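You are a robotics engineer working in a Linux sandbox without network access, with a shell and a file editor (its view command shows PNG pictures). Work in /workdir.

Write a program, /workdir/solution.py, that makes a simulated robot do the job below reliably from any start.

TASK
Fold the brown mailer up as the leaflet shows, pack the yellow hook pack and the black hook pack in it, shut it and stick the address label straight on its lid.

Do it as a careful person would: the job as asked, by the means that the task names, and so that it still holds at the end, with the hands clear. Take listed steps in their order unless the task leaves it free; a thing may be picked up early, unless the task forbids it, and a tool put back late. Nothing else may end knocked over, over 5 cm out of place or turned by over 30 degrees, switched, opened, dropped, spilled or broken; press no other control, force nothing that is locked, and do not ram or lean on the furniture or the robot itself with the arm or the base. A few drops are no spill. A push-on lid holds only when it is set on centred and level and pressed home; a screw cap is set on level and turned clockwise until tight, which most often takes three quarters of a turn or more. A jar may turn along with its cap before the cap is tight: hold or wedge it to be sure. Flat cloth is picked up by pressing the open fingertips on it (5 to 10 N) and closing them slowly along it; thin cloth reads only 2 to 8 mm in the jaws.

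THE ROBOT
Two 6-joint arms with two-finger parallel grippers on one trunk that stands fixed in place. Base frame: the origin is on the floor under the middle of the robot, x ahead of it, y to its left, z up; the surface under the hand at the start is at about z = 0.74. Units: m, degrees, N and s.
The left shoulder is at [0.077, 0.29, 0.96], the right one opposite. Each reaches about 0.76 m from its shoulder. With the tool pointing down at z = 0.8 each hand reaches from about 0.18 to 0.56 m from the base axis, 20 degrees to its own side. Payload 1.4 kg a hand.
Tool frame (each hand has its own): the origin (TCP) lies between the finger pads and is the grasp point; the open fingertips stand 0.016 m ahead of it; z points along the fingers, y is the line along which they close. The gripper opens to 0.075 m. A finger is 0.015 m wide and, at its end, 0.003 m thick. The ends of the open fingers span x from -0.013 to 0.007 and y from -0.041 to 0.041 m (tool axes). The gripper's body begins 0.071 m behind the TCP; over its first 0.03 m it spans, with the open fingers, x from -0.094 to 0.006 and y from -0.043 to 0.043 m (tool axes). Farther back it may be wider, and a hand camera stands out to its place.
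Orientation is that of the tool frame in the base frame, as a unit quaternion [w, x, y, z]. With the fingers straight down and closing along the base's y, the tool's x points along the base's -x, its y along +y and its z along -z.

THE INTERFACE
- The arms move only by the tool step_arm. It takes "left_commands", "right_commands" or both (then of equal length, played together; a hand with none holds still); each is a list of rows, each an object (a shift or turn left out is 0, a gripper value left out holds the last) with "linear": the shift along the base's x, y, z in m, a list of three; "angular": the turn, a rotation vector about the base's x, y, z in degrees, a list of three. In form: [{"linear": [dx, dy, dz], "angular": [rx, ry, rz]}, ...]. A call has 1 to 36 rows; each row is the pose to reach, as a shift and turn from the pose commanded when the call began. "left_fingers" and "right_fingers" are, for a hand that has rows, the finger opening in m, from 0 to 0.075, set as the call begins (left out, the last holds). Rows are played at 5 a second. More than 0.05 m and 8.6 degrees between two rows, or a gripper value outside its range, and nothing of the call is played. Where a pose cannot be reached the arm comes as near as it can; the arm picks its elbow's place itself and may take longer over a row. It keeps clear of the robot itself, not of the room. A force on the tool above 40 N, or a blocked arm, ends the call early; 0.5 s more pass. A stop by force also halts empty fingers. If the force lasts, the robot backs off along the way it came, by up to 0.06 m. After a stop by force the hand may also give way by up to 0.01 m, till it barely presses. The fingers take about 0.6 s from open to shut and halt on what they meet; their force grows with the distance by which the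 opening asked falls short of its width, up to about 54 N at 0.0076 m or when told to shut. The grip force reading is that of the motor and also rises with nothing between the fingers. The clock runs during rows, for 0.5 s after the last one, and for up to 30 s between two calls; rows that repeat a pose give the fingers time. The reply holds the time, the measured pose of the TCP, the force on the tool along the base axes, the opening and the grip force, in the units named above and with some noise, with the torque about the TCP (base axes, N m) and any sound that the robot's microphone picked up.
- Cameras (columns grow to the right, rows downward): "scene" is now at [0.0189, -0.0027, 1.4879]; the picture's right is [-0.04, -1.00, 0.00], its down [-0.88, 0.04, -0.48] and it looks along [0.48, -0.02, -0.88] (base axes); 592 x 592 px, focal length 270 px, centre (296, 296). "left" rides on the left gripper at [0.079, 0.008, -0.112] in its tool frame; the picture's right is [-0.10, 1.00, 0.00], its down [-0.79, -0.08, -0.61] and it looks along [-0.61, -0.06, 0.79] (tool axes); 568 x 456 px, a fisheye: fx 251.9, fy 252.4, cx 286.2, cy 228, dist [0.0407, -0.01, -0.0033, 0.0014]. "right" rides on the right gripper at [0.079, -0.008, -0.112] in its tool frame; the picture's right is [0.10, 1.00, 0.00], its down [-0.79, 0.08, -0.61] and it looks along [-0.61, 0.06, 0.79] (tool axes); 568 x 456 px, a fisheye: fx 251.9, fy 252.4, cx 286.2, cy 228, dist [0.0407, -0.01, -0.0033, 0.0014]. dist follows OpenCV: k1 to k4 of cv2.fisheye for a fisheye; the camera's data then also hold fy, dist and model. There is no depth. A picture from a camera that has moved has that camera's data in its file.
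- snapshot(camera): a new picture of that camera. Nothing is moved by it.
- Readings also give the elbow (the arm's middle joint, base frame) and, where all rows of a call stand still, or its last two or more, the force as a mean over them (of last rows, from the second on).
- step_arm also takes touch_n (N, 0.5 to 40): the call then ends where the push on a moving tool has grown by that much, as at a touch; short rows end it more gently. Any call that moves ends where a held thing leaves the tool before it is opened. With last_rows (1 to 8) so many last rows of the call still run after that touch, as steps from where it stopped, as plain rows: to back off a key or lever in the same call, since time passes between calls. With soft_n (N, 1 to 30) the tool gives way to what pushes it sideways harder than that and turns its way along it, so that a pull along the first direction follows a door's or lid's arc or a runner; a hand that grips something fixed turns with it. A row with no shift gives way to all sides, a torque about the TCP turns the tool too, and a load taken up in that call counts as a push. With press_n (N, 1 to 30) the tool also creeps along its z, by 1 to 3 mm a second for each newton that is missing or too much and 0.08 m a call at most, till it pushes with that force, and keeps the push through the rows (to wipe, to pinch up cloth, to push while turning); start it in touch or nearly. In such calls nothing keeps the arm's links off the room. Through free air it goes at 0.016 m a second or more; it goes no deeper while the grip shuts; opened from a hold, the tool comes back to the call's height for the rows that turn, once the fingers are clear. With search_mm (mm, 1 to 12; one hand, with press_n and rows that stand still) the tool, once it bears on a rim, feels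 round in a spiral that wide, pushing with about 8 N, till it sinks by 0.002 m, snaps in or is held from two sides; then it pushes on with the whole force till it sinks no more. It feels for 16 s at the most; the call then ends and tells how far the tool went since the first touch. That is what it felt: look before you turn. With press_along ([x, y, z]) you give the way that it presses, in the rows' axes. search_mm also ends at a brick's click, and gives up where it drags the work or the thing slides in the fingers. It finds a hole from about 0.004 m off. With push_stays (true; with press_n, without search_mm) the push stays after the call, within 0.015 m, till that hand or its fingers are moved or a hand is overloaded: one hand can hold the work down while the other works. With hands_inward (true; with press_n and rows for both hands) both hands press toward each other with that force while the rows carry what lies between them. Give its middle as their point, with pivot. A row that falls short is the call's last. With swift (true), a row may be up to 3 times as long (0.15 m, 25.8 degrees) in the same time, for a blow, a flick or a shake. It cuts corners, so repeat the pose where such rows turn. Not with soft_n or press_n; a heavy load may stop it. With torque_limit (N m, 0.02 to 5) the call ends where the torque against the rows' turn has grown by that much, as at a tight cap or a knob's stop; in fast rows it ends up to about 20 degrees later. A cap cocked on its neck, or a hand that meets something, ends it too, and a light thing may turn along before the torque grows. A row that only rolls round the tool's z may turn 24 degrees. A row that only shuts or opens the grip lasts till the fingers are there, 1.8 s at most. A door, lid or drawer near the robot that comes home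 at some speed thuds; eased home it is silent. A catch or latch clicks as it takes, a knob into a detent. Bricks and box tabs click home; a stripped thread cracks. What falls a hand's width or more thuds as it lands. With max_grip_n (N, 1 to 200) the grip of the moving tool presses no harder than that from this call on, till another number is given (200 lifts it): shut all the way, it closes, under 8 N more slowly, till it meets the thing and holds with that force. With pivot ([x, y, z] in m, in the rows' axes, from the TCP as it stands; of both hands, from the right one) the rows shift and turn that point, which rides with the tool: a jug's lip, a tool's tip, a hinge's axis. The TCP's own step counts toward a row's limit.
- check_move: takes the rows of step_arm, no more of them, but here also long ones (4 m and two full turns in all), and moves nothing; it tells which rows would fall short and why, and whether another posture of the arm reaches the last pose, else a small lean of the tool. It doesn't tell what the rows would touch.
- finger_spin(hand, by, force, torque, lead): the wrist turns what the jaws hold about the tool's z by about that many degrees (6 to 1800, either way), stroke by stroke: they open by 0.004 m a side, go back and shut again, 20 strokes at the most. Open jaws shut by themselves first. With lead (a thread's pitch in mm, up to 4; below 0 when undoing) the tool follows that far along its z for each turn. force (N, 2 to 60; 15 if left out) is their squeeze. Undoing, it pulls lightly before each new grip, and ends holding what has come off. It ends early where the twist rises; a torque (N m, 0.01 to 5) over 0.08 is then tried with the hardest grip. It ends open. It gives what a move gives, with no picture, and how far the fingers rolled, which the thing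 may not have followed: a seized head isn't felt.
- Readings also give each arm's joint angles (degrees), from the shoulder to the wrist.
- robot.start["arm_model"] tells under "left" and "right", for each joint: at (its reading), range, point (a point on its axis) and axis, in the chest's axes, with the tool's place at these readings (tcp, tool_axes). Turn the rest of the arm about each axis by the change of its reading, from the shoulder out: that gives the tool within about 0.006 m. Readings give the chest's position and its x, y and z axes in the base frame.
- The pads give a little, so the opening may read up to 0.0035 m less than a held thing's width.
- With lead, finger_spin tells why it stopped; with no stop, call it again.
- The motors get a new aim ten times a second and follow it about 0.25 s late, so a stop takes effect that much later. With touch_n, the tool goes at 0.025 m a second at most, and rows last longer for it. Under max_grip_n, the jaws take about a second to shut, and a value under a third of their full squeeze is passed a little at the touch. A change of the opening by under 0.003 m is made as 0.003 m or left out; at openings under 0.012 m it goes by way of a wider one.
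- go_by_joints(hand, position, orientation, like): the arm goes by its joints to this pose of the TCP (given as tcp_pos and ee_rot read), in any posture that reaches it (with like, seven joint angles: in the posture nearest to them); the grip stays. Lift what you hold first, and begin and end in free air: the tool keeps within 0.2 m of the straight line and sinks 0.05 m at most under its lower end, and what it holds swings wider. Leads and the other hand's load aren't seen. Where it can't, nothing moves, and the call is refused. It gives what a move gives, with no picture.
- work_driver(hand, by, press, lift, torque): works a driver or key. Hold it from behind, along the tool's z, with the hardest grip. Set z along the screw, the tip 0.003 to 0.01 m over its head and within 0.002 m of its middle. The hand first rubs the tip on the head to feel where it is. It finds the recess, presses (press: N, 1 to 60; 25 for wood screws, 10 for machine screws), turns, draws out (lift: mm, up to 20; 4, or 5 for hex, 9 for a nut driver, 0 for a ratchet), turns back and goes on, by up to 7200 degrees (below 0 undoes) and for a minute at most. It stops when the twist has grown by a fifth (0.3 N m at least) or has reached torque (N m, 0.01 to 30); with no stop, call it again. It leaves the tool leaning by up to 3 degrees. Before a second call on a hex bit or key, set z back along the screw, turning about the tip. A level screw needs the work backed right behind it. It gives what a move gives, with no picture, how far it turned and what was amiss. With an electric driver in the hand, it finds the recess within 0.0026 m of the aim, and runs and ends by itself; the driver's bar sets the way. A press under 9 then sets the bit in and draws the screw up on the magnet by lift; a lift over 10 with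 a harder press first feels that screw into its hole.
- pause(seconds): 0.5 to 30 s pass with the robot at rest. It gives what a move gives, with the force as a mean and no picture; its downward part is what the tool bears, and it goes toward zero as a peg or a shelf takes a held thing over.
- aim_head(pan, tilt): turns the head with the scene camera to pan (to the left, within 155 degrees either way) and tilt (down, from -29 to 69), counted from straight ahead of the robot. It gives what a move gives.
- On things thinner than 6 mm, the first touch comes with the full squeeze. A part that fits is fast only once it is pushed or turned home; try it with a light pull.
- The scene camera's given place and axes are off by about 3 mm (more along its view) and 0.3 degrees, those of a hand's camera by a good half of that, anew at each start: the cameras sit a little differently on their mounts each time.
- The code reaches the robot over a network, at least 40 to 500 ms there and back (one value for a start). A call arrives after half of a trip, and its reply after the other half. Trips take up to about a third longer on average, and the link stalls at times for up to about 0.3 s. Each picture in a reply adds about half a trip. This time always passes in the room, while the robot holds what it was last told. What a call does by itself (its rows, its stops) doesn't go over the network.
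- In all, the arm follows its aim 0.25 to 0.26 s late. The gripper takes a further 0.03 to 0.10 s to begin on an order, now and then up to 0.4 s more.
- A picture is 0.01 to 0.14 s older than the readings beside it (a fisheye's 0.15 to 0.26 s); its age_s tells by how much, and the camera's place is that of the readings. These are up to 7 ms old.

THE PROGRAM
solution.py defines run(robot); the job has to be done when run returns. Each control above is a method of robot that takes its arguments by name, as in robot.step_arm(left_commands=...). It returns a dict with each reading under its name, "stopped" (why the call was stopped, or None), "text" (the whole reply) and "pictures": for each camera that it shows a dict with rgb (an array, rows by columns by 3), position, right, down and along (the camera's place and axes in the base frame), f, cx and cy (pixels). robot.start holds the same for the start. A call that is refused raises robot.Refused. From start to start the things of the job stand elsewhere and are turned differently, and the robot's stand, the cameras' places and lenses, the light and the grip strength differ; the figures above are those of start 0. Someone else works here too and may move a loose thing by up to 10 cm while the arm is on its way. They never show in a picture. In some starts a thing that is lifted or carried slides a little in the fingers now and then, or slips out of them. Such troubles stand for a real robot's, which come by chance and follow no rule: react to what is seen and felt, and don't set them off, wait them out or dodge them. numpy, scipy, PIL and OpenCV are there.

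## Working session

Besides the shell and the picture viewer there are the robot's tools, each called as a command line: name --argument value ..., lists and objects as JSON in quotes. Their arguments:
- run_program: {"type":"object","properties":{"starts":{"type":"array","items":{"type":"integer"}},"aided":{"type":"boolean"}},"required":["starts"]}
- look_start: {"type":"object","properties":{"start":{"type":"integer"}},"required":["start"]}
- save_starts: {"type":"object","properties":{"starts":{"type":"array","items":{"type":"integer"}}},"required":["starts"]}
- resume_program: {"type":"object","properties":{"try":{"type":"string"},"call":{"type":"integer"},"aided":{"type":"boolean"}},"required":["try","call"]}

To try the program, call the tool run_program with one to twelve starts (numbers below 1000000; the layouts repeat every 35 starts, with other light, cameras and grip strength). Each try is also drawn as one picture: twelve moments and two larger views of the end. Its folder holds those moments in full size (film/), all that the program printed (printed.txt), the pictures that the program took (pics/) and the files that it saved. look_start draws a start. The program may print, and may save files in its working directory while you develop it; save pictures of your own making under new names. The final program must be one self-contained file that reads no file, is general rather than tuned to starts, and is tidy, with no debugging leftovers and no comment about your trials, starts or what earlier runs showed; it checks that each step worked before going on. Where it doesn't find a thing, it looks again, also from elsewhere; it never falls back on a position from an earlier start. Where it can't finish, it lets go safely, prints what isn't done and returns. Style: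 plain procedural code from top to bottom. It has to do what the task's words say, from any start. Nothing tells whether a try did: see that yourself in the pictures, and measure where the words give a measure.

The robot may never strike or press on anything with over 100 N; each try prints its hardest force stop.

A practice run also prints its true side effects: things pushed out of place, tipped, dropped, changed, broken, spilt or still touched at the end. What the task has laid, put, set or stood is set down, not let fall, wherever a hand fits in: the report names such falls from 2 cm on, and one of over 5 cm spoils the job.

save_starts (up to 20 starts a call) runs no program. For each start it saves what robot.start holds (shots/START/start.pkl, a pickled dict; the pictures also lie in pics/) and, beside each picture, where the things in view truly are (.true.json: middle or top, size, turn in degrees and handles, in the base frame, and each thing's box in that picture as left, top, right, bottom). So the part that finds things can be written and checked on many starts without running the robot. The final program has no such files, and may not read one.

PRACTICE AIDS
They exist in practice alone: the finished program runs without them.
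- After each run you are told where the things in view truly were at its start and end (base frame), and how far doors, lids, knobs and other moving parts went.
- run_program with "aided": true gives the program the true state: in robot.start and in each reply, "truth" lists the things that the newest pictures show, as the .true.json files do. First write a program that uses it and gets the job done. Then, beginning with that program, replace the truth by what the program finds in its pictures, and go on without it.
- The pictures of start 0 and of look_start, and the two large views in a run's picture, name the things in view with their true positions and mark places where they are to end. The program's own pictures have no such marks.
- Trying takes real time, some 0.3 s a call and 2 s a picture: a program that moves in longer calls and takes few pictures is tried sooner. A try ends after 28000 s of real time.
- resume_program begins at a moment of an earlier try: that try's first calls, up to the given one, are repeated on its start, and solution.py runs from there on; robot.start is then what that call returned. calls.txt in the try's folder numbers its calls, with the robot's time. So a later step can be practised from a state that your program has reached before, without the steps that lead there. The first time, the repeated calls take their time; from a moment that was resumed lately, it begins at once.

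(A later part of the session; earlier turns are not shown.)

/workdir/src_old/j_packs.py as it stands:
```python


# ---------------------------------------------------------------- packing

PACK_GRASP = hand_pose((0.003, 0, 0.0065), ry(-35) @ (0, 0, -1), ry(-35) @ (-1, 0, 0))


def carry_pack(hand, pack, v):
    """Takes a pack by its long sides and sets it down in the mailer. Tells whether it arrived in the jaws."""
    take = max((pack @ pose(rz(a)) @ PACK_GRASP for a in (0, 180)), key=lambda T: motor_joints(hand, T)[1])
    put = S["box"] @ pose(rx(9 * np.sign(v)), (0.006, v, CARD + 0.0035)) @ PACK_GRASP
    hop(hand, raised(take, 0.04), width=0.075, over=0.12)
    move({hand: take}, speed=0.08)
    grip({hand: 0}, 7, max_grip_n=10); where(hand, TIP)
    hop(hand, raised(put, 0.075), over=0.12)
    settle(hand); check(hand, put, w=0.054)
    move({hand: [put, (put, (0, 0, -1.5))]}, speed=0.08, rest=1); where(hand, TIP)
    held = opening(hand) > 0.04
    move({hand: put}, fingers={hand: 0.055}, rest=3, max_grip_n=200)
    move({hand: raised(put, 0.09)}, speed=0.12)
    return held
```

```bash
cd /workdir && cat src/e_setup.py
```

```text
# ---------------------------------------------------------------- getting ready

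def ease(hand, T, more=np.zeros((0, 3))):
    """How far a pose keeps from the joints' limits, and the arm from the base plate, from the things on the table, from
    more points and from the table's left end, where a wall may stand; in degrees, or steps of 2 mm. Below 0 it is not to be had."""
    margin = motor_joints(hand, T)[1]
    centres, radii = arm_balls(hand, joints_for(hand, T)[0])
    plate = (centres[10:] * (1, SIDE[hand], 1) - PLATE).max(1) - 0.8 * radii[10:]
    x, y, _ = (apply(inv(S["table"]), centres[4:]) + np.r_[S["table size"] * (1, -1), 0]).T
    wall = np.minimum(-y, np.hypot((x - 0.04).clip(0), (-0.09 - y).clip(0))) - np.r_[0.098, radii[5:] + 0.018]
    offsets = centres[10:-2, None] - np.vstack([S["obstacles"], more])
    offsets[..., 2] = offsets[..., 2].clip(0)
    things = np.linalg.norm(offsets, axis=2).min(1, initial=1) - radii[10:-2]
    return min(margin, 500 * min(plate.min(), wall.min(), things.min()))


def on_table_by(points):
    """How far the points all keep inside the table's edges."""
    return np.min(S["table size"] - np.abs(apply(inv(S["table"]), points)[..., :2]))


SIGHT_POSTURES = ((0, 0.04, 0.13, 0, 0, 0), (-0.08, 0.1, 0.08, -30, -25, 0), (-0.04, -0.05, 0.07, 70, 0, -25), (0.08, 0, 0.07, 90, -10, 20),
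                  (0.1, 0.06, 0.08, 0, -30, 20), (0.06, 0.1, 0.07, -80, -10, -20), (-0.06, 0.06, 0.06, -60, 10, 20), (0, 0.06, 0.1, 20, 10, -15))


def calibrate_arm(hand, count):
    """Sights the flat blank with a hand's camera from one posture after the other, till it has so many sights."""
    s, blank, sights = SIDE[hand], S["box"], S["sights"][hand]
    reach = blank[:3, 3] - (0.06, 0.3 * s, TABLE)
    centre = blank[:3, 3] - unit(reach) * max(0, np.linalg.norm(reach) - 0.46)
    toward = np.degrees(np.arctan2(reach[1], reach[0]))
    for dx, dy, height, yaw, pitch, lean in np.roll(SIGHT_POSTURES, -len(sights), 0):
        R = rz(toward) @ ry(pitch) @ rx(s * lean) @ rz(s * yaw) @ DOWN
        T = pose(R, centre + vec(dx, s * dy, height))
        if len(sights) < count and ease(hand, T) > 3:
            move({hand: swing(hand, S["aim"][hand], T)}, speed=0.2, rest=1)
            if not sights:
                balance_hand_camera(hand)
            sight_blank(hand, blank)
    require(len(sights) > count / 2, f"the {hand} hand's camera did not find the blank")


DRAG_SPOTS = np.c_[vec((0, 125), (88, 110), (170, 0), (88, -110), (0, -125), (-88, -110), (-90, 0), (-88, 110)) / 1000, [CARD] * 8]


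def drag(goal):
    """Presses a fingertip of each hand on the blank, far apart, and slides it toward the goal pose, turning it by
    50 degrees at most. Where both hands do not reach it, the nearer one draws it closer."""
    start, twist = S["box"], yaw_of(inv(S["box"]) @ goal)
    goal = goal @ pose(rz(np.clip(twist, -50, 50) - twist))
    heading = rz(np.degrees(np.arctan2(start[1, 3], start[0, 3])))
    down = vec(0, 0, -7)
    ends = lambda hand, poses: [U for T in (poses[0], poses[-1]) for U in (T, raised(T, 0.07), wound_up(hand, T, down))]

    def way(hand, spot):
        tips = [apply(between(start, goal, f), spot) for f in np.linspace(0, 1, 7)]
        ways = [[pose(R, tip - R @ TIP) for tip in tips] for R in (
            heading @ ry(-pitch) @ rx(-SIDE[hand] * lean) @ DOWN for lean, pitch in ((20, 10), (20, -10), (30, 25), (45, 35), (15, 40)))]
        return easiest(hand, lambda poses: ends(hand, poses), ways)

    def merit(ways):
        tips = np.array([[apply(T, TIP) for T in poses] for poses in ways.values()])
        apart = ((tips[0] - tips[-1]) @ heading)[:, 1].min()
        return min(8, 500 * on_table_by(tips) - 4, 200 * apart - 20, *(ease(h, T) for h in ways for T in ends(h, ways[h]))) + 10 * apart

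    ways = max(({"left": way("left", a), "right": way("right", b)} for a, b in zip(DRAG_SPOTS, np.roll(DRAG_SPOTS, 4, 0))), key=merit)
    if merit(ways) < 0:
        nearer = "left" if start[1, 3] > 0 else "right"
        ways = {nearer: way(nearer, (0, 0, CARD))}
    for hand in ways:
        if len(S["sights"][hand]) < 3:
            calibrate_arm(hand, 3)
            park(hand)
    paths = {}
    for hand, poses in ways.items():
        hop(hand, raised(poses[0], 0.025), 0.07, 0)
        pulls = [down + 4 * (B - A)[:3, 3] / (distance(A, B) + 0.0003) for A, B in zip(poses, poses[1:])]
        paths[hand] = [poses[0], (poses[0], down), *zip(poses[1:], pulls), (poses[-1], down), poses[-1], raised(poses[-1], 0.07)]
    move(paths, speed=0.08)
    park(*ways)


def locate_blank():
    """Finds the flat blank, with the hands parked, turning the head if need be; gives the picture."""
    for pan, tilt in ((None, None), (20, 55), (-15, 55), (0, 62)):
        if pan is not None:
            S["reply"] = S["robot"].aim_head(pan=pan, tilt=tilt)
        picture = without_arms(look("scene"), S["reply"])
        blank = find_blank(picture)
        if blank is not None:
            S["box"] = blank
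            return picture
    raise Failed("the flat mailer was not found")


def find_obstacles(pictures):
    """Notes points on top of all that stands or lies on the table, but for the blank. Small patches are as low as a pack."""
    xs, ys = [np.arange(0.03 - size, size - 0.03, 0.005) for size in S["table size"]]
    rgb = np.max([plan_view(picture, S["table"], xs, ys) for picture in pictures], 0)
    free = (is_table(rgb) > 0.9) & (rgb.sum(-1) > 0.5 * S["table colour"].sum())
    cells = apply(S["table"], np.stack(np.broadcast_arrays(xs[:, None], ys, 0.0), -1))
    beside = depths(OUTLINE, apply(inv(S["box"]), cells.reshape(-1, 3))).reshape(free.shape) < -0.012
    taken = cv2.morphologyEx((~free * is_seen(rgb) * beside).astype(np.uint8), cv2.MORPH_OPEN, np.ones((3, 3)))
    _, patches, stats, _ = cv2.connectedComponentsWithStats(taken)
    cells[..., 2] += np.where(stats[patches, 4] * 0.005 ** 2 > 0.011, FEEDER_TOP + 0.005, PACK[:, 2].max())
    points, label = cells[::2, ::2][taken[::2, ::2] > 0], find_label(pictures[-1])
    if label is not None:
        points = np.vstack([points, apply(label, np.linspace(LABEL, np.roll(LABEL, 1, 0), 5).reshape(-1, 3))])
    S["obstacles"] = points[(np.abs(points) - PLATE)[:, :2].max(1) > 0.05]


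def depths(polygon, points):
    """How far the points lie inside a polygon."""
    polygon = polygon.astype(np.float32)
    return np.array([cv2.pointPolygonTest(polygon, (x, y), True) for x, y, _ in points.tolist()])


def survey():
    """Finds the blank, the table and what stands on it."""
    S.update({"angles": dict.fromkeys(PANELS, 0.0), "table": on_table(0.5, 0.15, 0), "table size": vec(0.4, 0.65)})
    park(*HANDS)
    balance_scene_camera()
    picture = locate_blank()
    calibrate_head(picture, S["box"])
    S["table colour"] = table_colour(picture)
    first = locate_blank()
    find_table(first)
    park(*HANDS)
    second = locate_blank()
    find_table(second)
    find_obstacles([first, second])


# The room that the blank and the fingers need, and the points of the floor that have to stay on the table. Then, for each
# stage of the job, the hands' most awkward poses: hand, fingertips in mm, lean, pitch and roll.
ROOM = vec((-135, 165), (-65, 240), (65, 240), (230, 145), (292, 80), (292, -80), (230, -145), (65, -240), (-65, -240), (-135, -165)) / 1000
FEET = vec((-0.055, 0.09, 0), (-0.055, -0.09, 0), (-0.04, -0.135, 0))
FRONT_POSES = [("left", (-32, 88, -65), 19, -5, -2), ("left", (48, 40, 93), 40, 0, 0), ("right", (-90, -97, 26), 42, 0, 0),
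               ("right", (-70, -102, 38), 42, -40, 0), ("right", (-88, -28, 14), 25, 8, 90)]
TAKING_POSES = [("right", (-70, -36, 31), 33, 24, 90)]
LID_POSES = [("left", (27, 83, 110), 75, 76, 5), ("left", (45, 89, 112), 72, 75, 10), ("left", (164, 89, 55), 66, 4, 8)]
BACK_POSES = [("left", (-127, 101, -8), 22, -7, 45), ("left", (155, 150, 51), 62, 20, 0), ("left", (83, 150, 90), 62, 0, 0),
              ("right", (-53, -202, -65), 31, -9, 93), ("right", (-12, -172, 3), 42, 0, 90)]
SIDE_POSES = [("left", (-75, 122, 44), 50, 15, 90), ("left", (-30, 235, 27), 35, 15, 0), ("left", (-4, 100, -15), -2, 42, 4),
              ("left", (60, 130, 33), 49, 50, 92), ("left", (80, 170, 42), 49, 46, 95),
              ("left", (89, 150, 79), 62, 0, 0), ("right", (89, -150, 79), 62, 0, 0), ("right", (104, -150, 71), 62, 10, 0),
              ("right", (104, -58, 71), 62, 10, 0)]
PACKING_POSES = [("left", (-30, 31, 103), -7, 41, 6), ("left", (5, -31, 73), 7, 41, -6), ("left", (5, 31, 63), -7, 41, 6)]
CLOSING_POSES = [("left", (32, -20, 80), 22, 0, 90), ("right", (-54, -20, 84), -12, 55, 90), ("right", (56, -49, 233), 35, 0, 90),
                 ("right", (83, -105, 115), 62, 0, 0), ("right", (83, 10, 54), 62, 0, 0), ("left", (71, 146, 144), 60, 0, 90)]


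def mirrored(poses):
    return [(other(hand), (u, -v, z), *slant) for hand, (u, v, z), *slant in poses]


def choose_place(poses, depth=0.15, feet=FEET):
    """The mailer's pose at which the hands reach these poses most easily, while the room around it, up to this depth behind
    its middle, is free and its feet are on the table; also how bad that pose still is."""
    room = np.minimum(ROOM, (depth, 1))
    poses = [(hand, inv(S["box"]) @ slanted(hand, vec(*tip) / 1000, *slant)) for hand, tip, *slant in poses]

    def badness(x):
        box = on_table(x[0] / 100, x[1] / 100, 2 * x[2])
        shortfalls = np.array([ease(hand, box @ T) for hand, T in poses])
        intrusion = depths(room, apply(inv(box), S["obstacles"])).clip(0)
        return (np.sum(np.exp(np.minimum(-shortfalls / 5, 1)) + (-shortfalls).clip(5) - 5) + (intrusion.max(initial=0) / 0.012) ** 2
                + np.sum((intrusion / 0.04) ** 2) + (min(0, on_table_by(apply(box, feet))) / 0.003) ** 2 + (x[2] / 25) ** 2
                + 0.3 * distance(box, S["box"]))

    starts = sorted((vec(*x) for x in itertools.product((34, 38, 42), range(-12, 29, 8), (-6, 0, 6))), key=badness)[:3]
    fits = [minimize(badness, x, method="Nelder-Mead", options=dict(initial_simplex=x + 2 * np.eye(4, 3), xatol=0.2, fatol=0.02)) for x in starts]
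    best = min(fits, key=lambda fit: fit.fun)
    return on_table(best.x[0] / 100, best.x[1] / 100, 2 * best.x[2]), best.fun


def lifting_place(hand):
    """The place at which a hand best lifts the front wall by the ear on its side."""
    poses = FRONT_POSES if hand == "right" else mirrored(FRONT_POSES)
    return choose_place(poses + TAKING_POSES, 0.3, np.vstack([FEET, (-0.095, SIDE[hand] * 0.15, 0)]))


def make_ready():
    """Slides the blank to where the arms can work on it, and calibrates them on it there. Gives the hand that is to lift it."""
    places = {hand: lifting_place(hand) for hand in HANDS}
    lifter = min(HANDS, key=lambda hand: places[hand][1] + 0.05 * SIDE[hand])
    goal = places[lifter][0]
    for drags_left in range(6, -1, -1):
        if distance(S["box"], goal) < 0.012 and angle_between(S["box"], goal) < 5:
            break
        require(drags_left, "the blank could not be slid to its place")
        drag(goal)
        locate_blank()
    for hand in HANDS:
        calibrate_arm(hand, 8)
        park(hand)
    before = S["box"]
    locate_blank()
    if distance(before, S["box"]) > 0.004 or angle_between(before, S["box"]) > 1.5:
        S.update(sights={h: [] for h in HANDS}, error={h: np.zeros(20) for h in HANDS})
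        raise Failed("the blank has been moved")
    return lifter
```

```bash
cd /workdir && cat src/h_fold.py src/m_job.py
```

```text
# ---------------------------------------------------------------- working on the mailer

def slanted(hand, tip, lean, pitch=0, roll=0, finger=0.0, yaw=0):
    """The pose of a hand that leans out to its own side and points forward by pitch, with its fingertips at tip in the
    mailer's frame. Its camera faces the front at roll 0 and its own side at roll 90. With open jaws, finger leads from
    their middle to the fingertip meant: above 0 the outer one at roll 0, the rear one at roll 90.
    yaw swings the leaning hand round toward the front."""
    s = SIDE[hand]
    R = rz(s * yaw) @ ry(-pitch) @ rx(-s * lean) @ rz(-s * roll)
    return S["box"] @ hand_pose(tip, R @ (0, 0, -1), R @ (-1, 0, 0), TIP + vec(0, s * finger, 0))


def easiest(hand, poses_for, choices):
    """The first of the choices whose poses the arm reaches with ease; else the one that comes nearest to that."""
    return max(choices, key=lambda choice: min(8, *(ease(hand, T) for T in poses_for(choice))))


def along_box(v):
    return S["box"][:3, :3] @ np.asarray(v, float)


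def outward(name, angle):
    return along_box(crease_frame(name, angle)[:3, 0])


def tangent(name, angle):
    return along_box(crease_frame(name, angle)[:3, 2])


def hold(hand, u, v, lean, pitch=0, roll=0, force=23, width=0, yaw=0):
    """Presses the mailer onto the table with the fingertips, with this force or as hard as the soft wrist allows."""
    T = slanted(hand, (u, v, CARD), lean, pitch, roll, yaw=yaw)
    force *= min(1, 22 / angle_between(T, wound_up(hand, T, (0, 0, -force))))
    hop(hand, raised(T, 0.025), width=width)
    move({hand: [T, (T, (0, 0, -force))]}, speed=0.08)
    S["hold"] = hand, T, force


def let_go(height):
    hand, T, _ = S.pop("hold")
    move({hand: [T, raised(T, height)]}, speed=0.12)


def release(width=0.03, back=0.06):
    """Opens the holding hand and draws it back along its fingers."""
    hand, T, _ = S.pop("hold")
    move({hand: T})
    grip({hand: width}, 2, max_grip_n=200)
    move({hand: backed(T, back)})


def work(hand, steps, **options):
    """Moves a hand through poses and forces, while the holding hand pushes the other way."""
    steps = [step if isinstance(step, tuple) else (step, np.zeros(3)) for step in steps]
    paths = {hand: steps}
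    if "hold" in S:
        holder, T, force = S["hold"]
        twist = lambda U, push: np.cross(apply(U, TIP) - apply(T, TIP), push)[2] / STIFFNESS[5]
        paths[holder] = [(hand_pose(apply(T, TIP), *(rz(-twist(U, push)) @ T[:3, [2, 0]]).T), vec(-0.7 * push[0], -0.7 * push[1], -force))
                         for U, push in steps]
    move(paths, **options)


def insist(hand, limit, rest):
    """Pushes harder, up to a limit, till the fingertips are where they are aimed."""
    for _ in range(2):
        q = motor_joints(hand, S["aim"][hand])[0]
        tip = lambda force: apply(arm_frames(hand, q + wind_up(hand, q, force))[4], TIP)
        give = np.stack([tip(0.1 * axis) - tip(np.zeros(3)) for axis in np.eye(3)], 1) / 0.1
        push = S["push"][hand] + np.linalg.solve(give, apply(S["aim"][hand], TIP) - apply(tool(hand), TIP))
        work(hand, [(S["aim"][hand], push * min(1, limit / np.linalg.norm(push)))], rest=rest)


def spring(name, angle):
    """The moment (N m) with which a crease resists at this angle."""
    length = np.ptp(apply(UNCREASE[name], PANELS[name][2])[:, 1])
    return 0.014 * length * np.clip(angle - S["angles"][name], 0, 8 + 0.39 * max(angle, 0))


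def bend(hand, name, radius, way, rest=0):
    """Pushes a panel round its crease with the shut fingertips.
    way: rows of the angle, the place along the crease, and the hand's lean, pitch and roll."""
    way = np.array(way, float)
    legs = [np.linspace(a, b, 1 + max(1, int(abs(b[0] - a[0]) / 12)))[1:] for a, b in zip(way, way[1:])]
    work(hand, [(slanted(hand, on_arc(name, angle, radius, along, 0.0045), *attitude), spring(name, angle) / radius * tangent(name, angle))
                for angle, along, *attitude in np.vstack([way[:1]] + legs)], speed=0.07, rest=rest)


def way_aside(hand):
    """The way to a pose out at a hand's own side, from where it does not hide the mailer."""
    up = at_least(S["aim"][hand], 0.09)
    aside = [slanted(hand, (u, SIDE[hand] * v, 0.13), 15, 15, 45) for u, v in ((0, 0.21), (0.04, 0.24), (-0.05, 0.18))]
    return [up] + swing(hand, up, easiest(hand, lambda T: [T], aside))


def step_aside(*hands):
    move({hand: way_aside(hand) for hand in hands}, speed=0.22)
    for hand in hands:
        renew_command(hand)


# ---------------------------------------------------------------- the front and the back wall

def flick(hand, name):
    """Pushes a fingertip against a flat ear's edge and drags the edge up, so that it stays a little up.
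    Gives how much higher than thought the fingertip felt the table."""
    edge = lambda a, r=0.053: slanted(hand, on_arc(name, a, r, SIDE[hand] * 0.08, 0.0015), 8, finger=0.03)
    beside = edge(0, 0.06)
    hop(hand, raised(beside, 0.03), width=0.06)
    move({hand: [raised(beside, 0.008), beside, (beside, (0, 0, -3))]}, speed=0.06, rest=1)
    level = tool(hand)[2, 3] - beside[2, 3]
    start, down, inward = raised(beside, level), vec(0, 0, -1.5), -5 * outward(name, 0)
    work(hand, [raised(start, 0.002), start, (start, down), (raised(edge(0), level), down + inward)], speed=0.02, rest=2)
    work(hand, [(raised(edge(0), level), inward)], rest=2)
    work(hand, [(raised(edge(a), level), 1.2 * tangent(name, a) - 5 * outward(name, a)) for a in (8, 16, 24, 32)], speed=0.03, rest=8)
    work(hand, [raised(edge(32), level), raised(edge(32, 0.065), level)], speed=0.08)
    return level


def lift_front_wall(hand):
    """Gets under a front ear, pinches it and lifts the front wall off the table by it."""
    s, name = SIDE[hand], hand + " front ear"
    hold(other(hand), -0.015, s * -0.02, 40, -8)
    level = flick(hand, name)
    under = lambda a, r, u, lean, width: raised(slanted(hand, on_arc(name, a, r, s * u, 0.0015), lean, finger=width / 2), level)
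    work(hand, [raised(under(0, 0.066, 0.082, 25, 0.03), 0.015)], fingers={hand: 0.03})
    work(hand, [raised(under(0, r, 0.082, 30, 0.03), 0.0015) for r in (0.064, 0.045)], speed=0.04)
    work(hand, [under(20, 0.04, 0.085, 38, 0.03), under(35, 0.032, 0.088, 42, 0.03), under(48, 0.026, 0.09, 42, 0.018)], speed=0.05)
    pinched = under(48, 0.026, 0.09, 42, 0.003)
    work(hand, [pinched], fingers={hand: 0}, rest=3)
    require(opening(hand) > 0.001, "the front ear was not caught")
    turned = lambda a: S["box"] @ crease_frame("front", a) @ inv(S["box"] @ crease_frame("front")) @ pinched
    work(hand, [(turned(a), vec(0, 0, 2.5)) for a in (5, 15, 30, 40)], speed=0.05, rest=8)
    work(hand, [turned(20)])
    work(hand, [turned(20)], fingers={hand: 0.02}, rest=2)
    work(hand, [backed(turned(20), 0.06)])
    let_go(0.06)
    S["angles"].update({"front": 19, name: 25})
    step_aside(*HANDS)
    track("front")
    require(S["angles"]["front"] > 10, "the front wall did not stay off the table")


def raise_front_wall():
    """Pushes the lifted front wall up by its edge, with the front finger, and on past upright."""
    hand = max(HANDS, key=lambda hand: min(ease(hand, slanted(hand, (-0.088, SIDE[hand] * 0.028, 0.014), 25, 8, 90)),
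                                           ease(hand, slanted(hand, (-0.08, SIDE[hand] * 0.028, 0.085), 25, 8, 90)),
                                           ease(other(hand), slanted(other(hand), (0.048, SIDE[hand] * -0.04, 0.085), 40))))
    along, start, width = -SIDE[hand] * 0.03, S["angles"]["front"], 0.066
    hold(other(hand), 0.048, SIDE[hand] * -0.04, 40)
    finger_at = lambda point, lean=25, pitch=8: slanted(hand, point, lean, pitch, 90, -width / 2)
    at_edge = lambda a, out=0.0: backed(finger_at(on_arc("front", a, 0.061, along, 0.0015) - (out, 0, 0)), -0.011)
    on_face = lambda a, radius, behind: finger_at(on_arc("front", a, radius, along, behind), 30)
    hop(hand, raised(at_edge(start, 0.012), 0.04), width=width)
    work(hand, [at_edge(start, 0.012), at_edge(start, 0.002)]
         + [(at_edge(a), along_box(4 * ry(-min(30, 90 - a))[:, 0])) for a in np.linspace(start + 2, 70, 4)], speed=0.06)
    work(hand, [(on_face(a, 0.049, 0.0015), spring("front", a) / 0.049 * tangent("front", a)) for a in (85, 98, 112)], speed=0.07, rest=10)
    work(hand, [on_face(80, 0.05, 0.002), on_face(50, 0.055, 0.003), raised(on_face(50, 0.055, 0.003), 0.05)])
    let_go(0.09)
    S["angles"]["front"] = 59
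    step_aside(*HANDS)
    track("front")
    require(S["angles"]["front"] > 42, "the front wall did not stay up")


def pinch(hand, T, width, over, back=0.055):
    """Comes along the fingers to pose T and shuts the jaws on the card there."""
    hop(hand, backed(T, back), over, width)
    move({hand: T}, speed=0.1)
    grip({hand: 0})
    require(opening(hand) > 0.001, f"the {hand} hand did not catch the card")


def on_front_wall(hand, angle, along, lean):
    return slanted(hand, on_arc("front", angle, 0.032, along), lean, 90 - angle, 90)


def pinch_front_wall(hand, along, lean):
    """Pinches the front wall; close to the robot the fingers come more steeply than it stands. Gives their angle."""
    now = np.clip(S["angles"]["front"], 66, 88)
    at = lambda angle: slanted(hand, on_arc("front", now, 0.032, along), lean, 90 - angle, 90)
    angle = easiest(hand, lambda angle: [at(angle), backed(at(angle), 0.05)], np.linspace(now, max(now, 84), 4))
    pinch(hand, at(angle), 0.04 if now > 75 else 0.06 + 0.0008 * (angle - now), 0.1, back=0.05)
    return angle


def hold_front_wall(hand, place=None, angle=88):
    """Pinches the front wall, stands it upright, slides the mailer to a place by it and holds it down there."""
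    along = -0.042 * SIDE[hand]
    at_angle = lambda a: on_front_wall(hand, a, along, 35)
    move({hand: [(at_angle(a), (0, 0, -3)) for a in np.linspace(pinch_front_wall(hand, along, 35), angle, 3)[1:]]}, speed=0.08)
    S["angles"]["front"] = angle
    if place is not None:
        S["box"] = place
        move({hand: raised(at_angle(angle), 0.002), other(hand): way_aside(other(hand))[-1]}, speed=0.08, rest=1)
        S["box"] = shifted(place, (tool(hand) - S["aim"][hand])[:3, 3] * (1, 1, 0))
    move({hand: [at_angle(angle), (at_angle(angle), (0, 0, -8))]})
    S["hold"] = hand, at_angle(angle), 8


def bring_to(place):
    """Slides the mailer to a place by its front wall, unless it is about there."""
    if distance(S["box"], place) > 0.015 or angle_between(S["box"], place) > 5:
        front = S["angles"]["front"]
        hold_front_wall("right", place)
        release(0.05)
        S["angles"]["front"] = front
        step_aside(*HANDS)
        track("front", "back", "lid")


def on_wing(back, lid, fold):
    """The pose, in the mailer's frame, of the left jaws on the lid's wing: at these slopes of the back wall and the lid,
    and this fold of the wing."""
    return placings({"back": back, "lid": lid - back, "left wing": fold})["left wing"] @ hand_pose((0.168, 0.09, 0.0015), (-0.06, -1, 0))


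def lift_lid(place):
    """Lifts the blank by its front wall and trails it to a place, takes the wing of the lid that is then off the table,
    sets the blank down and pulls the lid up."""
    hand, holder = "left", "right"
    grasp = lambda angle: inv(S["box"]) @ on_front_wall(holder, angle, 0.03, 30)
    landed = easiest(holder, lambda T: [T, backed(T, 0.045)], [place @ grasp(angle) for angle in (66, 72, 78, 84)])
    bent = max(0, S["angles"]["back"] - 4)
    drooping = pose(ry(19), (-0.003, 0, -0.023)) @ on_wing(4 + bent, 10 + bent, 22)
    aloft = easiest(hand, lambda T: [T @ drooping, backed(T @ drooping, 0.07)],
                    [place @ pose(rz(yaw) @ rx(15), (0, -0.02, 0.1)) for yaw in (0, 7, 14, 21)])
    pinch_front_wall(holder, 0.03, 30)
    hop(hand, backed(aloft @ drooping, 0.07), 0.1, 0.066)
    move({holder: [raised(S["aim"][holder], 0.03), aloft @ grasp(66)]}, speed=0.1, rest=2)
    move({hand: aloft @ drooping}, speed=0.1)
    grip({hand: 0})
    caught = opening(hand) > 0.001
    S["box"] = place
    move({holder: [raised(landed, 0.04), landed],
          hand: [raised(place @ on_wing(12, 12, 24), 0.025), place @ on_wing(24, 24, 26)]}, speed=0.08)
    require(caught, "the lid's wing was not caught")
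    S["hold"] = holder, landed, 0
    release(0.05, 0.045)
    hold(holder, -0.02, 0, 15, 20, 90, force=15)
    S["angles"].update({"back": 22, "lid": 2, "left wing": 26})
    track()
    strain = lambda a: np.sign(a) * min(abs(a), 8 + 0.37 * abs(a))
    work(hand, [(S["box"] @ on_wing(back, lid, fold), (0.057 * strain(back) - 0.049 * strain(lid - back)) * tangent("back", back))
                for back, lid, fold in ((24, 24, 26), (42, 39, 26), (60, 54, 23), (80, 70, 20), (100, 86, 18))], speed=0.07, rest=3)
    work(hand, [S["box"] @ on_wing(75, 70, 15), S["box"] @ on_wing(52, 52, 12)], speed=0.07)
    work(hand, [S["aim"][hand]], fingers={hand: 0.03}, rest=2)
    work(hand, [backed(S["aim"][hand], 0.06)])
    let_go(0.09)
    S["angles"].update({"back": 46, "lid": 0, "left wing": 10})
    step_aside(*HANDS)
    track("back", also=[{"back": 0}])
    require(S["angles"]["back"] > 30, "the lid did not stay up")


def behind_lid(hand, angle, radius, pitch, v=0.058):
    """The pose of shut fingers that come from the side behind the lid, at this angle of the back wall."""
    lean, roll = (np.interp(angle, (122, 160), ends) for ends in ((62, 32), (0, 45)))
    return slanted(hand, on_arc("back", angle, radius, SIDE[hand] * v, 0.0065), lean, pitch, roll)


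def push_lid(hand, way, rest=0):
    """Pushes the back wall round its crease by the lid. way: rows of the angle, the radius and the hand's pitch."""
    work(hand, [(behind_lid(hand, angle, radius, pitch), spring("back", angle) / radius * tangent("back", angle))
                for angle, radius, pitch in way], speed=0.08, rest=rest)


def leave_lid(hand, *angles):
    """Lets the back wall spring back through these angles and takes the fingers out to the side."""
    work(hand, [behind_lid(hand, angle, 0.084, max(0, 70 - angle)) for angle in angles]
         + [behind_lid(hand, angles[-1], 0.084, max(0, 70 - angles[-1]), 0.15)], speed=0.1)


def raise_back_wall():
    """Bends the back wall far over, by the lid, so that it comes to rest about upright."""
    bring_to(choose_place(BACK_POSES + TAKING_POSES, 0.23)[0])
    start = np.clip(S["angles"]["back"] - 16, 25, 50)
    yaw = easiest("right", lambda yaw: [slanted("right", (-0.012, -0.172, CARD), 42, 0, 90, yaw=yaw)], (0, 15, -15, 30, 45))
    hold("right", -0.012, -0.172, 42, 0, 90, width=0.07, yaw=yaw)
    held = tool("right")
    go("left", behind_lid("left", start, 0.11, 20, 0.15), 0)
    push_lid("left", [(start, 0.11, 20), (55, 0.095, 14), (70, 0.082, 8), (90, 0.075, 0), (105, 0.076, 0), (122, 0.078, 5)], 1)
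    rest, S["angles"]["back"] = S["angles"]["back"], 118
    track()
    S["angles"]["back"] = rest
    push_lid("left", [(122, 0.078, 5), (137, 0.078, 10), (150, 0.076, 15), (168, 0.074, 15)], 2)
    insist("left", 11, rest=3)
    S["hold"] = "right", shifted(S["hold"][1], (tool("right") - held)[:3, 3] * (1, 1, 0)), S["hold"][2]
    leave_lid("left", 132, 118, 100, 76)
    let_go(0.09)
    S["angles"].update({"back": 88, "left back ear": -18, "right back ear": -18})
    step_aside(*HANDS)
    track("front", "back")


# ---------------------------------------------------------------- the job

def keep_trying(step, *args):
    """Does a step; where it fails, clears the hands, finds the mailer again and starts the step anew."""
    for attempt in range(4):
        try:
            if attempt:
                clear_hands()
            if attempt and step is not survey:
                find_mailer()
            return step(*args)
        except (Failed, S["robot"].Refused) as trouble:
            print(f"Setback: {trouble}.")
    raise Failed


def clear_hands():
    """Sets down a pack that is carried, lets go of the mailer and takes both hands up. An arm that meets something
    on the way swings inward first."""
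    S.pop("hold", None)
    for hand in HANDS:
        for inward in (0, 5, 10):
            try:
                if hand == "left" and "carried" in S and opening(hand) > 0.04:
                    hop(hand, raised(S["carried"], 0.004), 0.1)
                S.pop("carried", None)
                S["aim"][hand], S["push"][hand] = tool(hand), np.zeros(3)
                move({hand: S["aim"][hand]})
                grip({hand: min(0.075, opening(hand) + 0.02)}, max_grip_n=200)
                clear = backed(S["aim"][hand], 0.05)
                if not inward and clear[2, 3] < TABLE + 0.3 and ease(hand, clear) > min(0, ease(hand, S["aim"][hand])) - 3:
                    move({hand: clear})
                up = swung(hand, at_least(S["aim"][hand], 0.1), -SIDE[hand] * inward)
                move({hand: easiest(hand, lambda T: [T], [between(up, parked(hand), f) for f in (0, 0.1, 0.2, 0.3)])})
                park(hand)
                break
            except (Failed, S["robot"].Refused) as trouble:
                print(f"While clearing the {hand} hand: {trouble}.")


def fold_front_wall():
    if S["angles"]["front"] < 10:
        lift_front_wall(make_ready())
    if S["angles"]["front"] < 42:
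        raise_front_wall()


def fold_back_wall():
    fold_front_wall()
    if S["angles"]["back"] < 32:
        lift_lid(choose_place(LID_POSES + TAKING_POSES, 0.28)[0])
    raise_back_wall()
    if S["angles"]["back"] < 74:
        raise_back_wall()
    require(S["angles"]["back"] > 66, "the back wall did not stay up")


def run(robot):
    steps = [("survey the table", survey), ("fold the front wall", fold_front_wall), ("fold the back wall", fold_back_wall),
             ("fold the left side", fold_side, "left"), ("fold the right side", fold_side, "right"), ("press the sides home", press_sides),
             ("pack the yellow hook pack", put_in_pack, "yellow"), ("pack the black hook pack", put_in_pack, "black"),
             ("fold the left wing", fold_wing, "left"), ("fold the right wing", fold_wing, "right"), ("fold the tuck flap", fold_flap),
             ("shut the lid", shut_lid), ("stick the label on", stick_label)]
    begin(robot)
    try:
        while steps:
            keep_trying(*steps[0][1:])
            steps.pop(0)
    except Failed:
        print(f"Giving up. Not done: {', '.join(step[0] for step in steps)}.")
    clear_hands()
```

```bash
cd /workdir && cat src/j_packs.py src/f_model.py
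```

```text
# ---------------------------------------------------------------- packing

PACKING_PITCH, TURNING_PITCHES = 41, (0, 15, 30, 41, -15)
PACK_VOTES = {"yellow": yellow_vote, "black": black_vote}


def seek(what, find, hand):
    """Looks for a thing with the scene camera and a hand's camera, from one lookout after the other."""
    for x, y in ((None, None), (0.29, 0.32), (0.42, 0.26), (0.25, 0.2)):
        park(*HANDS) if x is None else go(hand, swung(hand, pose(DOWN, (x, SIDE[hand] * y, 1)), yaw_of(S["table"])))
        for camera in ("scene", hand):
            found = find(without_arms(look(camera), S["reply"]) if camera == "scene" else look(camera))
            if found is not None:
                return found
    raise Failed(f"the {what} was not found")


def packed():
    """For each pack that lies in the mailer, how far it lies left of the middle."""
    park(*HANDS)
    track("lid")
    picture, floor, found = look("scene"), raised(S["box"], CARD), {}
    starts = [vec(*x) for x in itertools.product((-16, 0, 16), range(-48, 49, 16), range(0, 180, 45))]
    for colour, vote_of in PACK_VOTES.items():
        x, agreement = fit_solids([picture], vote_of, floor[:3, 3], 0.12, lambda x: [apply(nudged(floor, x), PACK)], vec(6, 6, 10), starts)
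        if agreement > 0.25 and abs(x[0]) < 35 and abs(x[1]) < 60:
            found[colour] = x[1] / 1000
    return found


def on_pack(pitch, yaw=0):
    """The pose, in a pack's frame, of jaws that hold it by its long sides."""
    return pose(rz(yaw)) @ hand_pose((0.003, 0, 0.0065), ry(-pitch) @ (0, 0, -1), ry(-pitch) @ (-1, 0, 0))


def room_to_take(hand, T, mailer):
    return min(8, *(ease(hand, U, mailer) for U in (T, raised(T, 0.09))))


def pack_grasp(hand, pack, pitches):
    """Of the ways to take a pack at these pitches, the one with most room, in the pack's frame; and that room."""
    mailer, grasps = mailer_edges(), [on_pack(pitch, yaw) for pitch in pitches for yaw in (0, 180)]
    return max(((grasp, room_to_take(hand, pack @ grasp, mailer)) for grasp in grasps), key=lambda way: way[1])


def take_pack(hand, colour, pack, grasp):
    """Looks at a pack from close by and grips it."""
    go(hand, raised(pack @ grasp, 0.09), 0.075)
    seen, agreement = fit_pack(look(hand), pack)
    require(agreement > 0.6 and distance(seen, pack) < 0.02, f"the {colour} pack is no longer where it was")
    move({hand: [raised(seen @ grasp, 0.04), seen @ grasp]}, speed=0.08)
    grip({hand: 0}, 7, max_grip_n=10)
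    require(0.042 < opening(hand) < 0.053, f"the {colour} pack was not caught")
    S["carried"] = seen @ grasp


def put_down(hand, T, width):
    move({hand: [raised(T, 0.06), T, (T, (0, 0, -1.5))]}, speed=0.08, rest=1)
    move({hand: T}, fingers={hand: width}, rest=3, max_grip_n=200)
    del S["carried"]


def room_to_lay(place, others, mailer):
    """How far a pack at this place keeps from the table's edges, the mailer and the other packs, in steps of 2 mm."""
    return 500 * min(on_table_by(place[:3, 3]) - 0.06, np.linalg.norm((mailer - place[:3, 3])[:, :2], axis=1).min() - 0.06,
                     *(distance(place, T) - 0.095 for T in others))


def turn_pack(hand, colour, pack, others):
    """Takes a pack from above and sets it down so that the hand can take it at the pitch needed for packing."""
    grasp, mailer = pack_grasp(hand, pack, TURNING_PITCHES)[0], mailer_edges()
    places = [shifted(pack, (dx, dy, 0)) @ pose(rz(yaw)) for dx in (0, -0.07, 0.07, -0.14) for dy in (0, 0.07, -0.07) for yaw in range(0, 360, 30)]
    place = max(places, key=lambda place: min(room_to_lay(place, others, mailer) + 6, room_to_take(hand, place @ grasp, mailer),
                                              pack_grasp(hand, place, [PACKING_PITCH])[1]) - 10 * distance(place, pack))
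    take_pack(hand, colour, pack, grasp)
    hop(hand, raised(place @ grasp, 0.06), 0.095)
    put_down(hand, raised(place @ grasp, 0.002), 0.075)
    move({hand: raised(place @ grasp, 0.12)})


def draw_pack(hand, pack, others):
    """Hooks the shut fingertips over the far edge of a pack and draws it to where it can be taken."""
    mailer, toward = mailer_edges(), np.degrees(np.arctan2(pack[1, 3] - 0.3 * SIDE[hand], pack[0, 3] - 0.06))

    def hook(heading, roll):
        R = rz(heading) @ ry(-45) @ rz(-SIDE[hand] * roll)
        edge = 1 / np.max(np.abs(rz(heading)[:, 0] @ pack[:3, :2]) / PACK[:, :2].max(0))
        return hand_pose(pack[:3, 3] + rz(heading) @ (edge + 0.015, 0, 0.009), R @ (0, 0, -1), R @ (-1, 0, 0))

    def merit(way):
        T, pull = way
        rooms = [room_to_take(hand, T, mailer) + 4, room_to_take(hand, shifted(T, pull), mailer),
                 pack_grasp(hand, shifted(pack, pull), TURNING_PITCHES)[1] - 3, *(room_to_lay(shifted(pack, f * pull), others, mailer) + 5 for f in (0.5, 1))]
        return np.dot(np.minimum(np.array(rooms) - 5, 0), (4, 4, 1, 0.5, 1)) - 10 * np.linalg.norm(pull)

    T, pull = max(((hook(toward + a, roll), rz(toward + a) @ (-length, 0, 0))
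                   for a in range(-60, 61, 15) for roll in (90, 45, -90) for length in (0.07, 0.12, 0.17)), key=merit)
    require(room_to_take(hand, T, mailer) > -4, "a pack is out of reach")
    hop(hand, raised(T, 0.03), 0.1, 0)
    move({hand: [T, (T, (0, 0, -1.5)), (shifted(T, pull), vec(0, 0, -1.5) + unit(pull)), raised(shifted(T, 0.95 * pull), 0.09)]}, speed=0.07)


def ready_pack(hand, colour):
    """Finds a pack and, if need be, draws it closer and turns it. Gives its pose and the grasp for packing it."""
    for moves_left in range(4, -1, -1):
        pack = seek(colour + " pack", lambda picture: find_pack(colour, picture), hand)
        grasp, room = pack_grasp(hand, pack, [PACKING_PITCH])
        if room > 0:
            return pack, grasp
        require(moves_left, f"the {colour} pack could not be laid ready")
        park(*HANDS)
        picture = without_arms(look("scene"), S["reply"])
        others = [T for T in (find_pack(c, picture) for c in PACK_VOTES if c != colour) if T is not None]
        if pack_grasp(hand, pack, TURNING_PITCHES)[1] > 0:
            turn_pack(hand, colour, pack, others)
        else:
            draw_pack(hand, pack, others)


def round_the_wing(hand, start, end):
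    """A way for a pack from beside the mailer to above its floor that passes round the standing lid's wing."""
    def clear(T):
        u, v, _ = (inv(S["box"]) @ T)[:3, 3]
        return shifted(T, along_box((0, max(0, 0.21 - 1.2 * max(0, abs(u - 0.055) - 0.04) - v), 0)))

    before = shifted(end, along_box((-0.035, 0, 0)))
    return [start] + [clear(T) for T in swing(hand, start, clear(before))] + [before]


def carry_in(colour, v):
    """Takes a pack by its long sides and sets it down in the mailer, this far left of the middle."""
    hand = "left"
    take_pack(hand, colour, *ready_pack(hand, colour))
    put = S["box"] @ pose(rx(9 * np.sign(v)), (0.002, v, CARD + 0.0035)) @ on_pack(PACKING_PITCH)
    move({hand: round_the_wing(hand, raised(S["carried"], 0.09), raised(put, 0.09))}, speed=0.2, rest=1)
    require(opening(hand) > 0.04, f"the {colour} pack slipped out of the fingers")
    put_down(hand, put, 0.055)
    move({hand: [raised(put, 0.05), shifted(put, along_box((-0.035, 0, 0.1)))]}, speed=0.12)


def put_in_pack(colour):
    inside = packed()
    if colour not in inside:
        carry_in(colour, 0.032 if sum(inside.values()) < 0 else -0.032)
        require(colour in packed(), f"the {colour} pack is not in the mailer")


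# ---------------------------------------------------------------- the mailer's panels

def make_panels():
    """For each panel: its parent, its crease (x out along the flat panel, z up) and its corners in the flat blank."""
    panels = {}

    def add(name, parent, origin, heading, outline):
        crease = pose(rz(heading), (origin[0] / 1000, origin[1] / 1000, CARD / 2))
        panels[name] = parent, crease, np.array([(x / 1000, y / 1000, z) for x, y in outline for z in (0, CARD)])

    def both(half):
        return half + [(x, -y) for x, y in half[::-1]]

    add("floor", None, (0, 0), 0, both([(-56.5, 88), (56.5, 88)]))
    add("front", "floor", (-56.5, 0), 180, both([(-117.5, 85), (-56.5, 85)]))
    add("back", "floor", (56.5, 0), 0, both([(56.5, 85), (117.5, 85)]))
    add("lid", "back", (117.5, 0), 0, both([(117.5, 77), (227.5, 77)]))
    add("flap", "lid", (227.5, 0), 0, both([(227.5, 73), (267, 73), (278, 69), (282, 58)]))
    ear = [(60, 85), (60, 138), (101, 138), (116, 116), (116, 85)]
    for hand, s in SIDE.items():
        for name, parent, y, outline in (
                ("front ear", "front", 85, [(-x, y) for x, y in ear]), ("back ear", "back", 85, ear),
                ("wing", "lid", 77, [(119, 77), (119, 83), (130, 102), (145, 114), (168, 128), (201, 128), (219.5, 77)]),
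                ("outer", "floor", 88.2, [(-57.5, 88.2), (-57.5, 149.3), (57.5, 149.3), (57.5, 88.2)]),
                ("top", hand + " outer", 149.3, [(-52.5, 149.3), (-52.5, 156.1), (52.5, 156.1), (52.5, 149.3)]),
                ("inner", hand + " top", 156.1, [(-52.5, 156.1), (-49.5, 216), (49.5, 216), (52.5, 156.1)])):
            add(f"{hand} {name}", parent, (0, s * y), s * 90, [(x, s * y) for x, y in outline])
    return panels


PANELS = make_panels()
UNCREASE = {name: inv(crease) for name, (_, crease, _) in PANELS.items()}


def placings(changes=None):
    """For each panel the transform from the flat blank to the folded mailer, with these changes to the known angles."""
    angles, out = {**S["angles"], **(changes or {})}, {None: np.eye(4)}
    for name, (parent, crease, _) in PANELS.items():
        out[name] = out[parent] @ crease @ pose(ry(-angles[name])) @ UNCREASE[name] if angles[name] else out[parent]
    return out


def crease_frame(name, angle=0.0):
    """The frame of a panel at this angle, in the mailer's frame: x from its crease outward, z the way it folds."""
    return placings()[PANELS[name][0]] @ PANELS[name][1] @ pose(ry(-angle))


def on_arc(name, angle, radius, along=0.0, behind=0.0):
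    """The point, in the mailer's frame, that lies behind a panel's middle plane when its crease is at this angle."""
    return apply(crease_frame(name, angle), (radius, along, -behind))


def mailer_edges():
    """Points along the edges of all panels."""
    placed = placings()
    return np.vstack([apply(S["box"] @ placed[name], np.linspace(corners, np.roll(corners, 2, 0), 4).reshape(-1, 3)[1::2])
                      for name, (_, _, corners) in PANELS.items()])


def track(*names, also=(), cameras=(), within=0):
    """Measures anew where the mailer stands, and the angles of the named creases; also: other angles that they may have.
    within: how far (mm) it may have been moved. Gives how well the pictures agree."""
    pictures = [look(camera) for camera in ("scene", *cameras)]

    def solids_of(x):
        box, placed = nudged(S["box"], x), placings({n: S["angles"][n] + a for n, a in zip(names, x[3:])})
        return [apply(box @ placed[n], corners) for n, (_, _, corners) in PANELS.items()]

    for reach in (within, 0, 0):
        folds = [[angles.get(n, S["angles"][n]) - S["angles"][n] for n in names] for angles in ({}, *also)]
        steps = range(-reach, reach + 1, 24)
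        starts = [np.r_[u, v, yaw, fold] for u, v, yaw, fold in itertools.product(steps, steps, range(-reach // 3, reach // 3 + 1, 10), folds)]
        points = np.vstack([solid for fold in folds for solid in solids_of(np.r_[0, 0, 0, fold])])
        centre = (points.min(0) + points.max(0)) / 2
        radius = np.linalg.norm(points - centre, axis=1).max() + 0.05 + reach / 1000
        x, agreement = fit_solids(pictures, card_vote, centre, radius, solids_of, vec(10, 10, 4, *[12] * len(names)), starts)
        S["box"] = nudged(S["box"], x)
        S["angles"].update({n: S["angles"][n] + a for n, a in zip(names, x[3:])})
        if not reach and np.hypot(x[0], x[1]) < 25 and agreement > 0.7:
            break
    return agreement


def find_mailer():
    """Finds the mailer again after a step has failed, also where it has been moved or a side wall has sprung back."""
    park(*HANDS)
    if S["angles"]["front"] < 10:
        locate_blank()
    loose = [f"{S['side']} {part}" for part in ("outer", "top", "inner")] if "side" in S and not S["clicks"] else []
    sprung = [dict(zip(loose, angles)) for angles in ((0, 0, 0), (48, 40, 60), (90, 80, 100)) if loose]
    walls = [] if S.get("side") == "right" or S["clicks"] else ["front", "back"]
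    if loose and walls:
        S["angles"].update(front=52, back=80)
    box, angles = S["box"], dict(S["angles"])
    if track(*walls, "lid", *loose, also=sprung, within=120) < 0.7 or on_table_by(S["box"][:3, 3]) < 0:
        S.update(box=box, angles=angles)
        raise Failed("the mailer was not found again")
```

```bash
cd /workdir && cat dev/lg.sh; cat dev/sum.sh; dev/sum.sh 102 | cut -c1-220; grep -n "" runs/102_start26/printed.txt | sed -n 1,400p | grep -v "^[0-9]*:time\|^[0-9]*:left_\|^[0-9]*:right_" | grep -i -B3 -A3 "setback" | cut -c1-260 | head -50
```

```text
#!/bin/bash
# lg.sh RUN FROM [N] [WIDTH] : log lines from the first match of FROM; the second hand is dropped where it only holds
sed -n "/$2/,\$p" /workdir/runs/$1/log.txt | grep -v "PIC\|calibrate_arm\|park\|step_aside\|let_go" | sed 's/fold_[a-z_]*>//; s/; the commanded pose.*//' | python3 -c "
import sys,re
last={}
for l in sys.stdin:
    m=re.findall(r' ([LR])(\([^)]*\))(d\([^)]*\)F\([^)]*\)w[\d.]+)',l)
    for h,a,r in m:
        if len(m)==2 and h in last and max(abs(x-y) for x,y in zip(eval(a),last[h]))<2 and '!!' not in l: l=l.replace(' '+h+a+r,'')
        last[h]=eval(a)
    print(l.rstrip())
" | head -${3:-40} | cut -c1-${4:-210}
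#!/bin/bash
# sum.sh RUN : stages, failures and stops of all starts of a run
for d in /workdir/runs/$1_start*; do echo "== $(basename $d) $(tail -1 $d/log.txt | cut -c7-140)"; grep "^=====\|^FAILED\|!!.*\(stopped\|reach\|thud\|slid\)" $d/log.txt | grep -v "held thing" | awk '/^=====/{s=$2;next}{print "  ["s"] "$0}' | sed 's/[LR](.*| //; s/, approached as far as the arm can//; s/; the commanded.*//' | cut -c1-${2:-190} | head -${3:-8}; done
== 102_start19 end t=402 cpu=25 F=49 rfe=25 lo=1
  [fold_back_wall] FAILED Failed('the left arm cannot reach its pose') F=49 rfe=25
  [fold_back_wall] FAILED Failed('the left arm cannot reach its pose') F=49 rfe=25
  [fold_back_wall] FAILED Failed('the left arm cannot reach its pose') F=49 rfe=25 lo=1
== 102_start26 end t=264 cpu=11 F=18 rfe=25
  [fold_front_wall] 10 drag>calibrate_arm  box-5,-0,+0 !! left hand out of reach: row 8 (row 8: the arm would meet the robot's body; short by 0.006 m and 2.0 degrees)
  [fold_front_wall] 52 make_ready>calibrate_arm  box-4,+3,+1 !! right hand out of reach: row 8 (row 8: the arm would meet the robot's body; short by 0.007 m and 3.0 degrees)
  [fold_front_wall] 82 fold_front_wall>raise_front_wall  box-3,+1,+1 !! right hand out of reach: row 2 (row 2: the arm would meet the robot's body; short by 0.012 m and 0.0 degrees)
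  [fold_front_wall] 83 fold_front_wall>raise_front_wall  box-3,+1,+1 !! right hand out of reach: row 1 (row 1: the arm would meet the robot's body; short by 0.01 m and 0.0 degrees)
  [fold_front_wall] FAILED Failed('a move was cut short: the pose is out of reach') F=18 rfe=25
  [fold_front_wall] 99 raise_front_wall>hop  box-4,+2,+1 !! right hand out of reach: row 17 (row 17: the arm would meet the robot's body; short by 0.005 m and 0.0 degrees)
  [fold_front_wall] 100 fold_front_wall>raise_front_wall  box-4,+2,+1 !! right hand out of reach: row 2 (row 2: the arm would meet the robot's body; short by 0.012 m and 0.0 degrees)
  [fold_front_wall] FAILED Failed('a move was cut short: the pose is out of reach') F=18 rfe=25
== 102_start3 end t=576 cpu=29 lw=9
  [fold_front_wall] 18 drag>calibrate_arm  box-2,-3,+0 !! right hand out of reach: row 8 (row 8: the arm would meet the robot's body; short by 0.004 m and 1.0 degrees)
  [put_in_pack_yellow] FAILED Failed('the yellow pack is not in the mailer') lw=9
== 102_start31 end t=853 cpu=34 
== 102_start7 end t=763 cpu=34 lt=86
== 102_start9 end t=991 cpu=43 
1:[83] fold_front_wall F=18 rfe=25
2:Setback: a move was cut short: the pose is out of reach.
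3:[100] fold_front_wall F=18 rfe=25
4:Setback: a move was cut short: the pose is out of reach.
5:[117] fold_front_wall F=18 rfe=25
6:Failed('a move was cut short: the pose is out of reach')
7:calls 118 t=264 F=18 rfe=25
```

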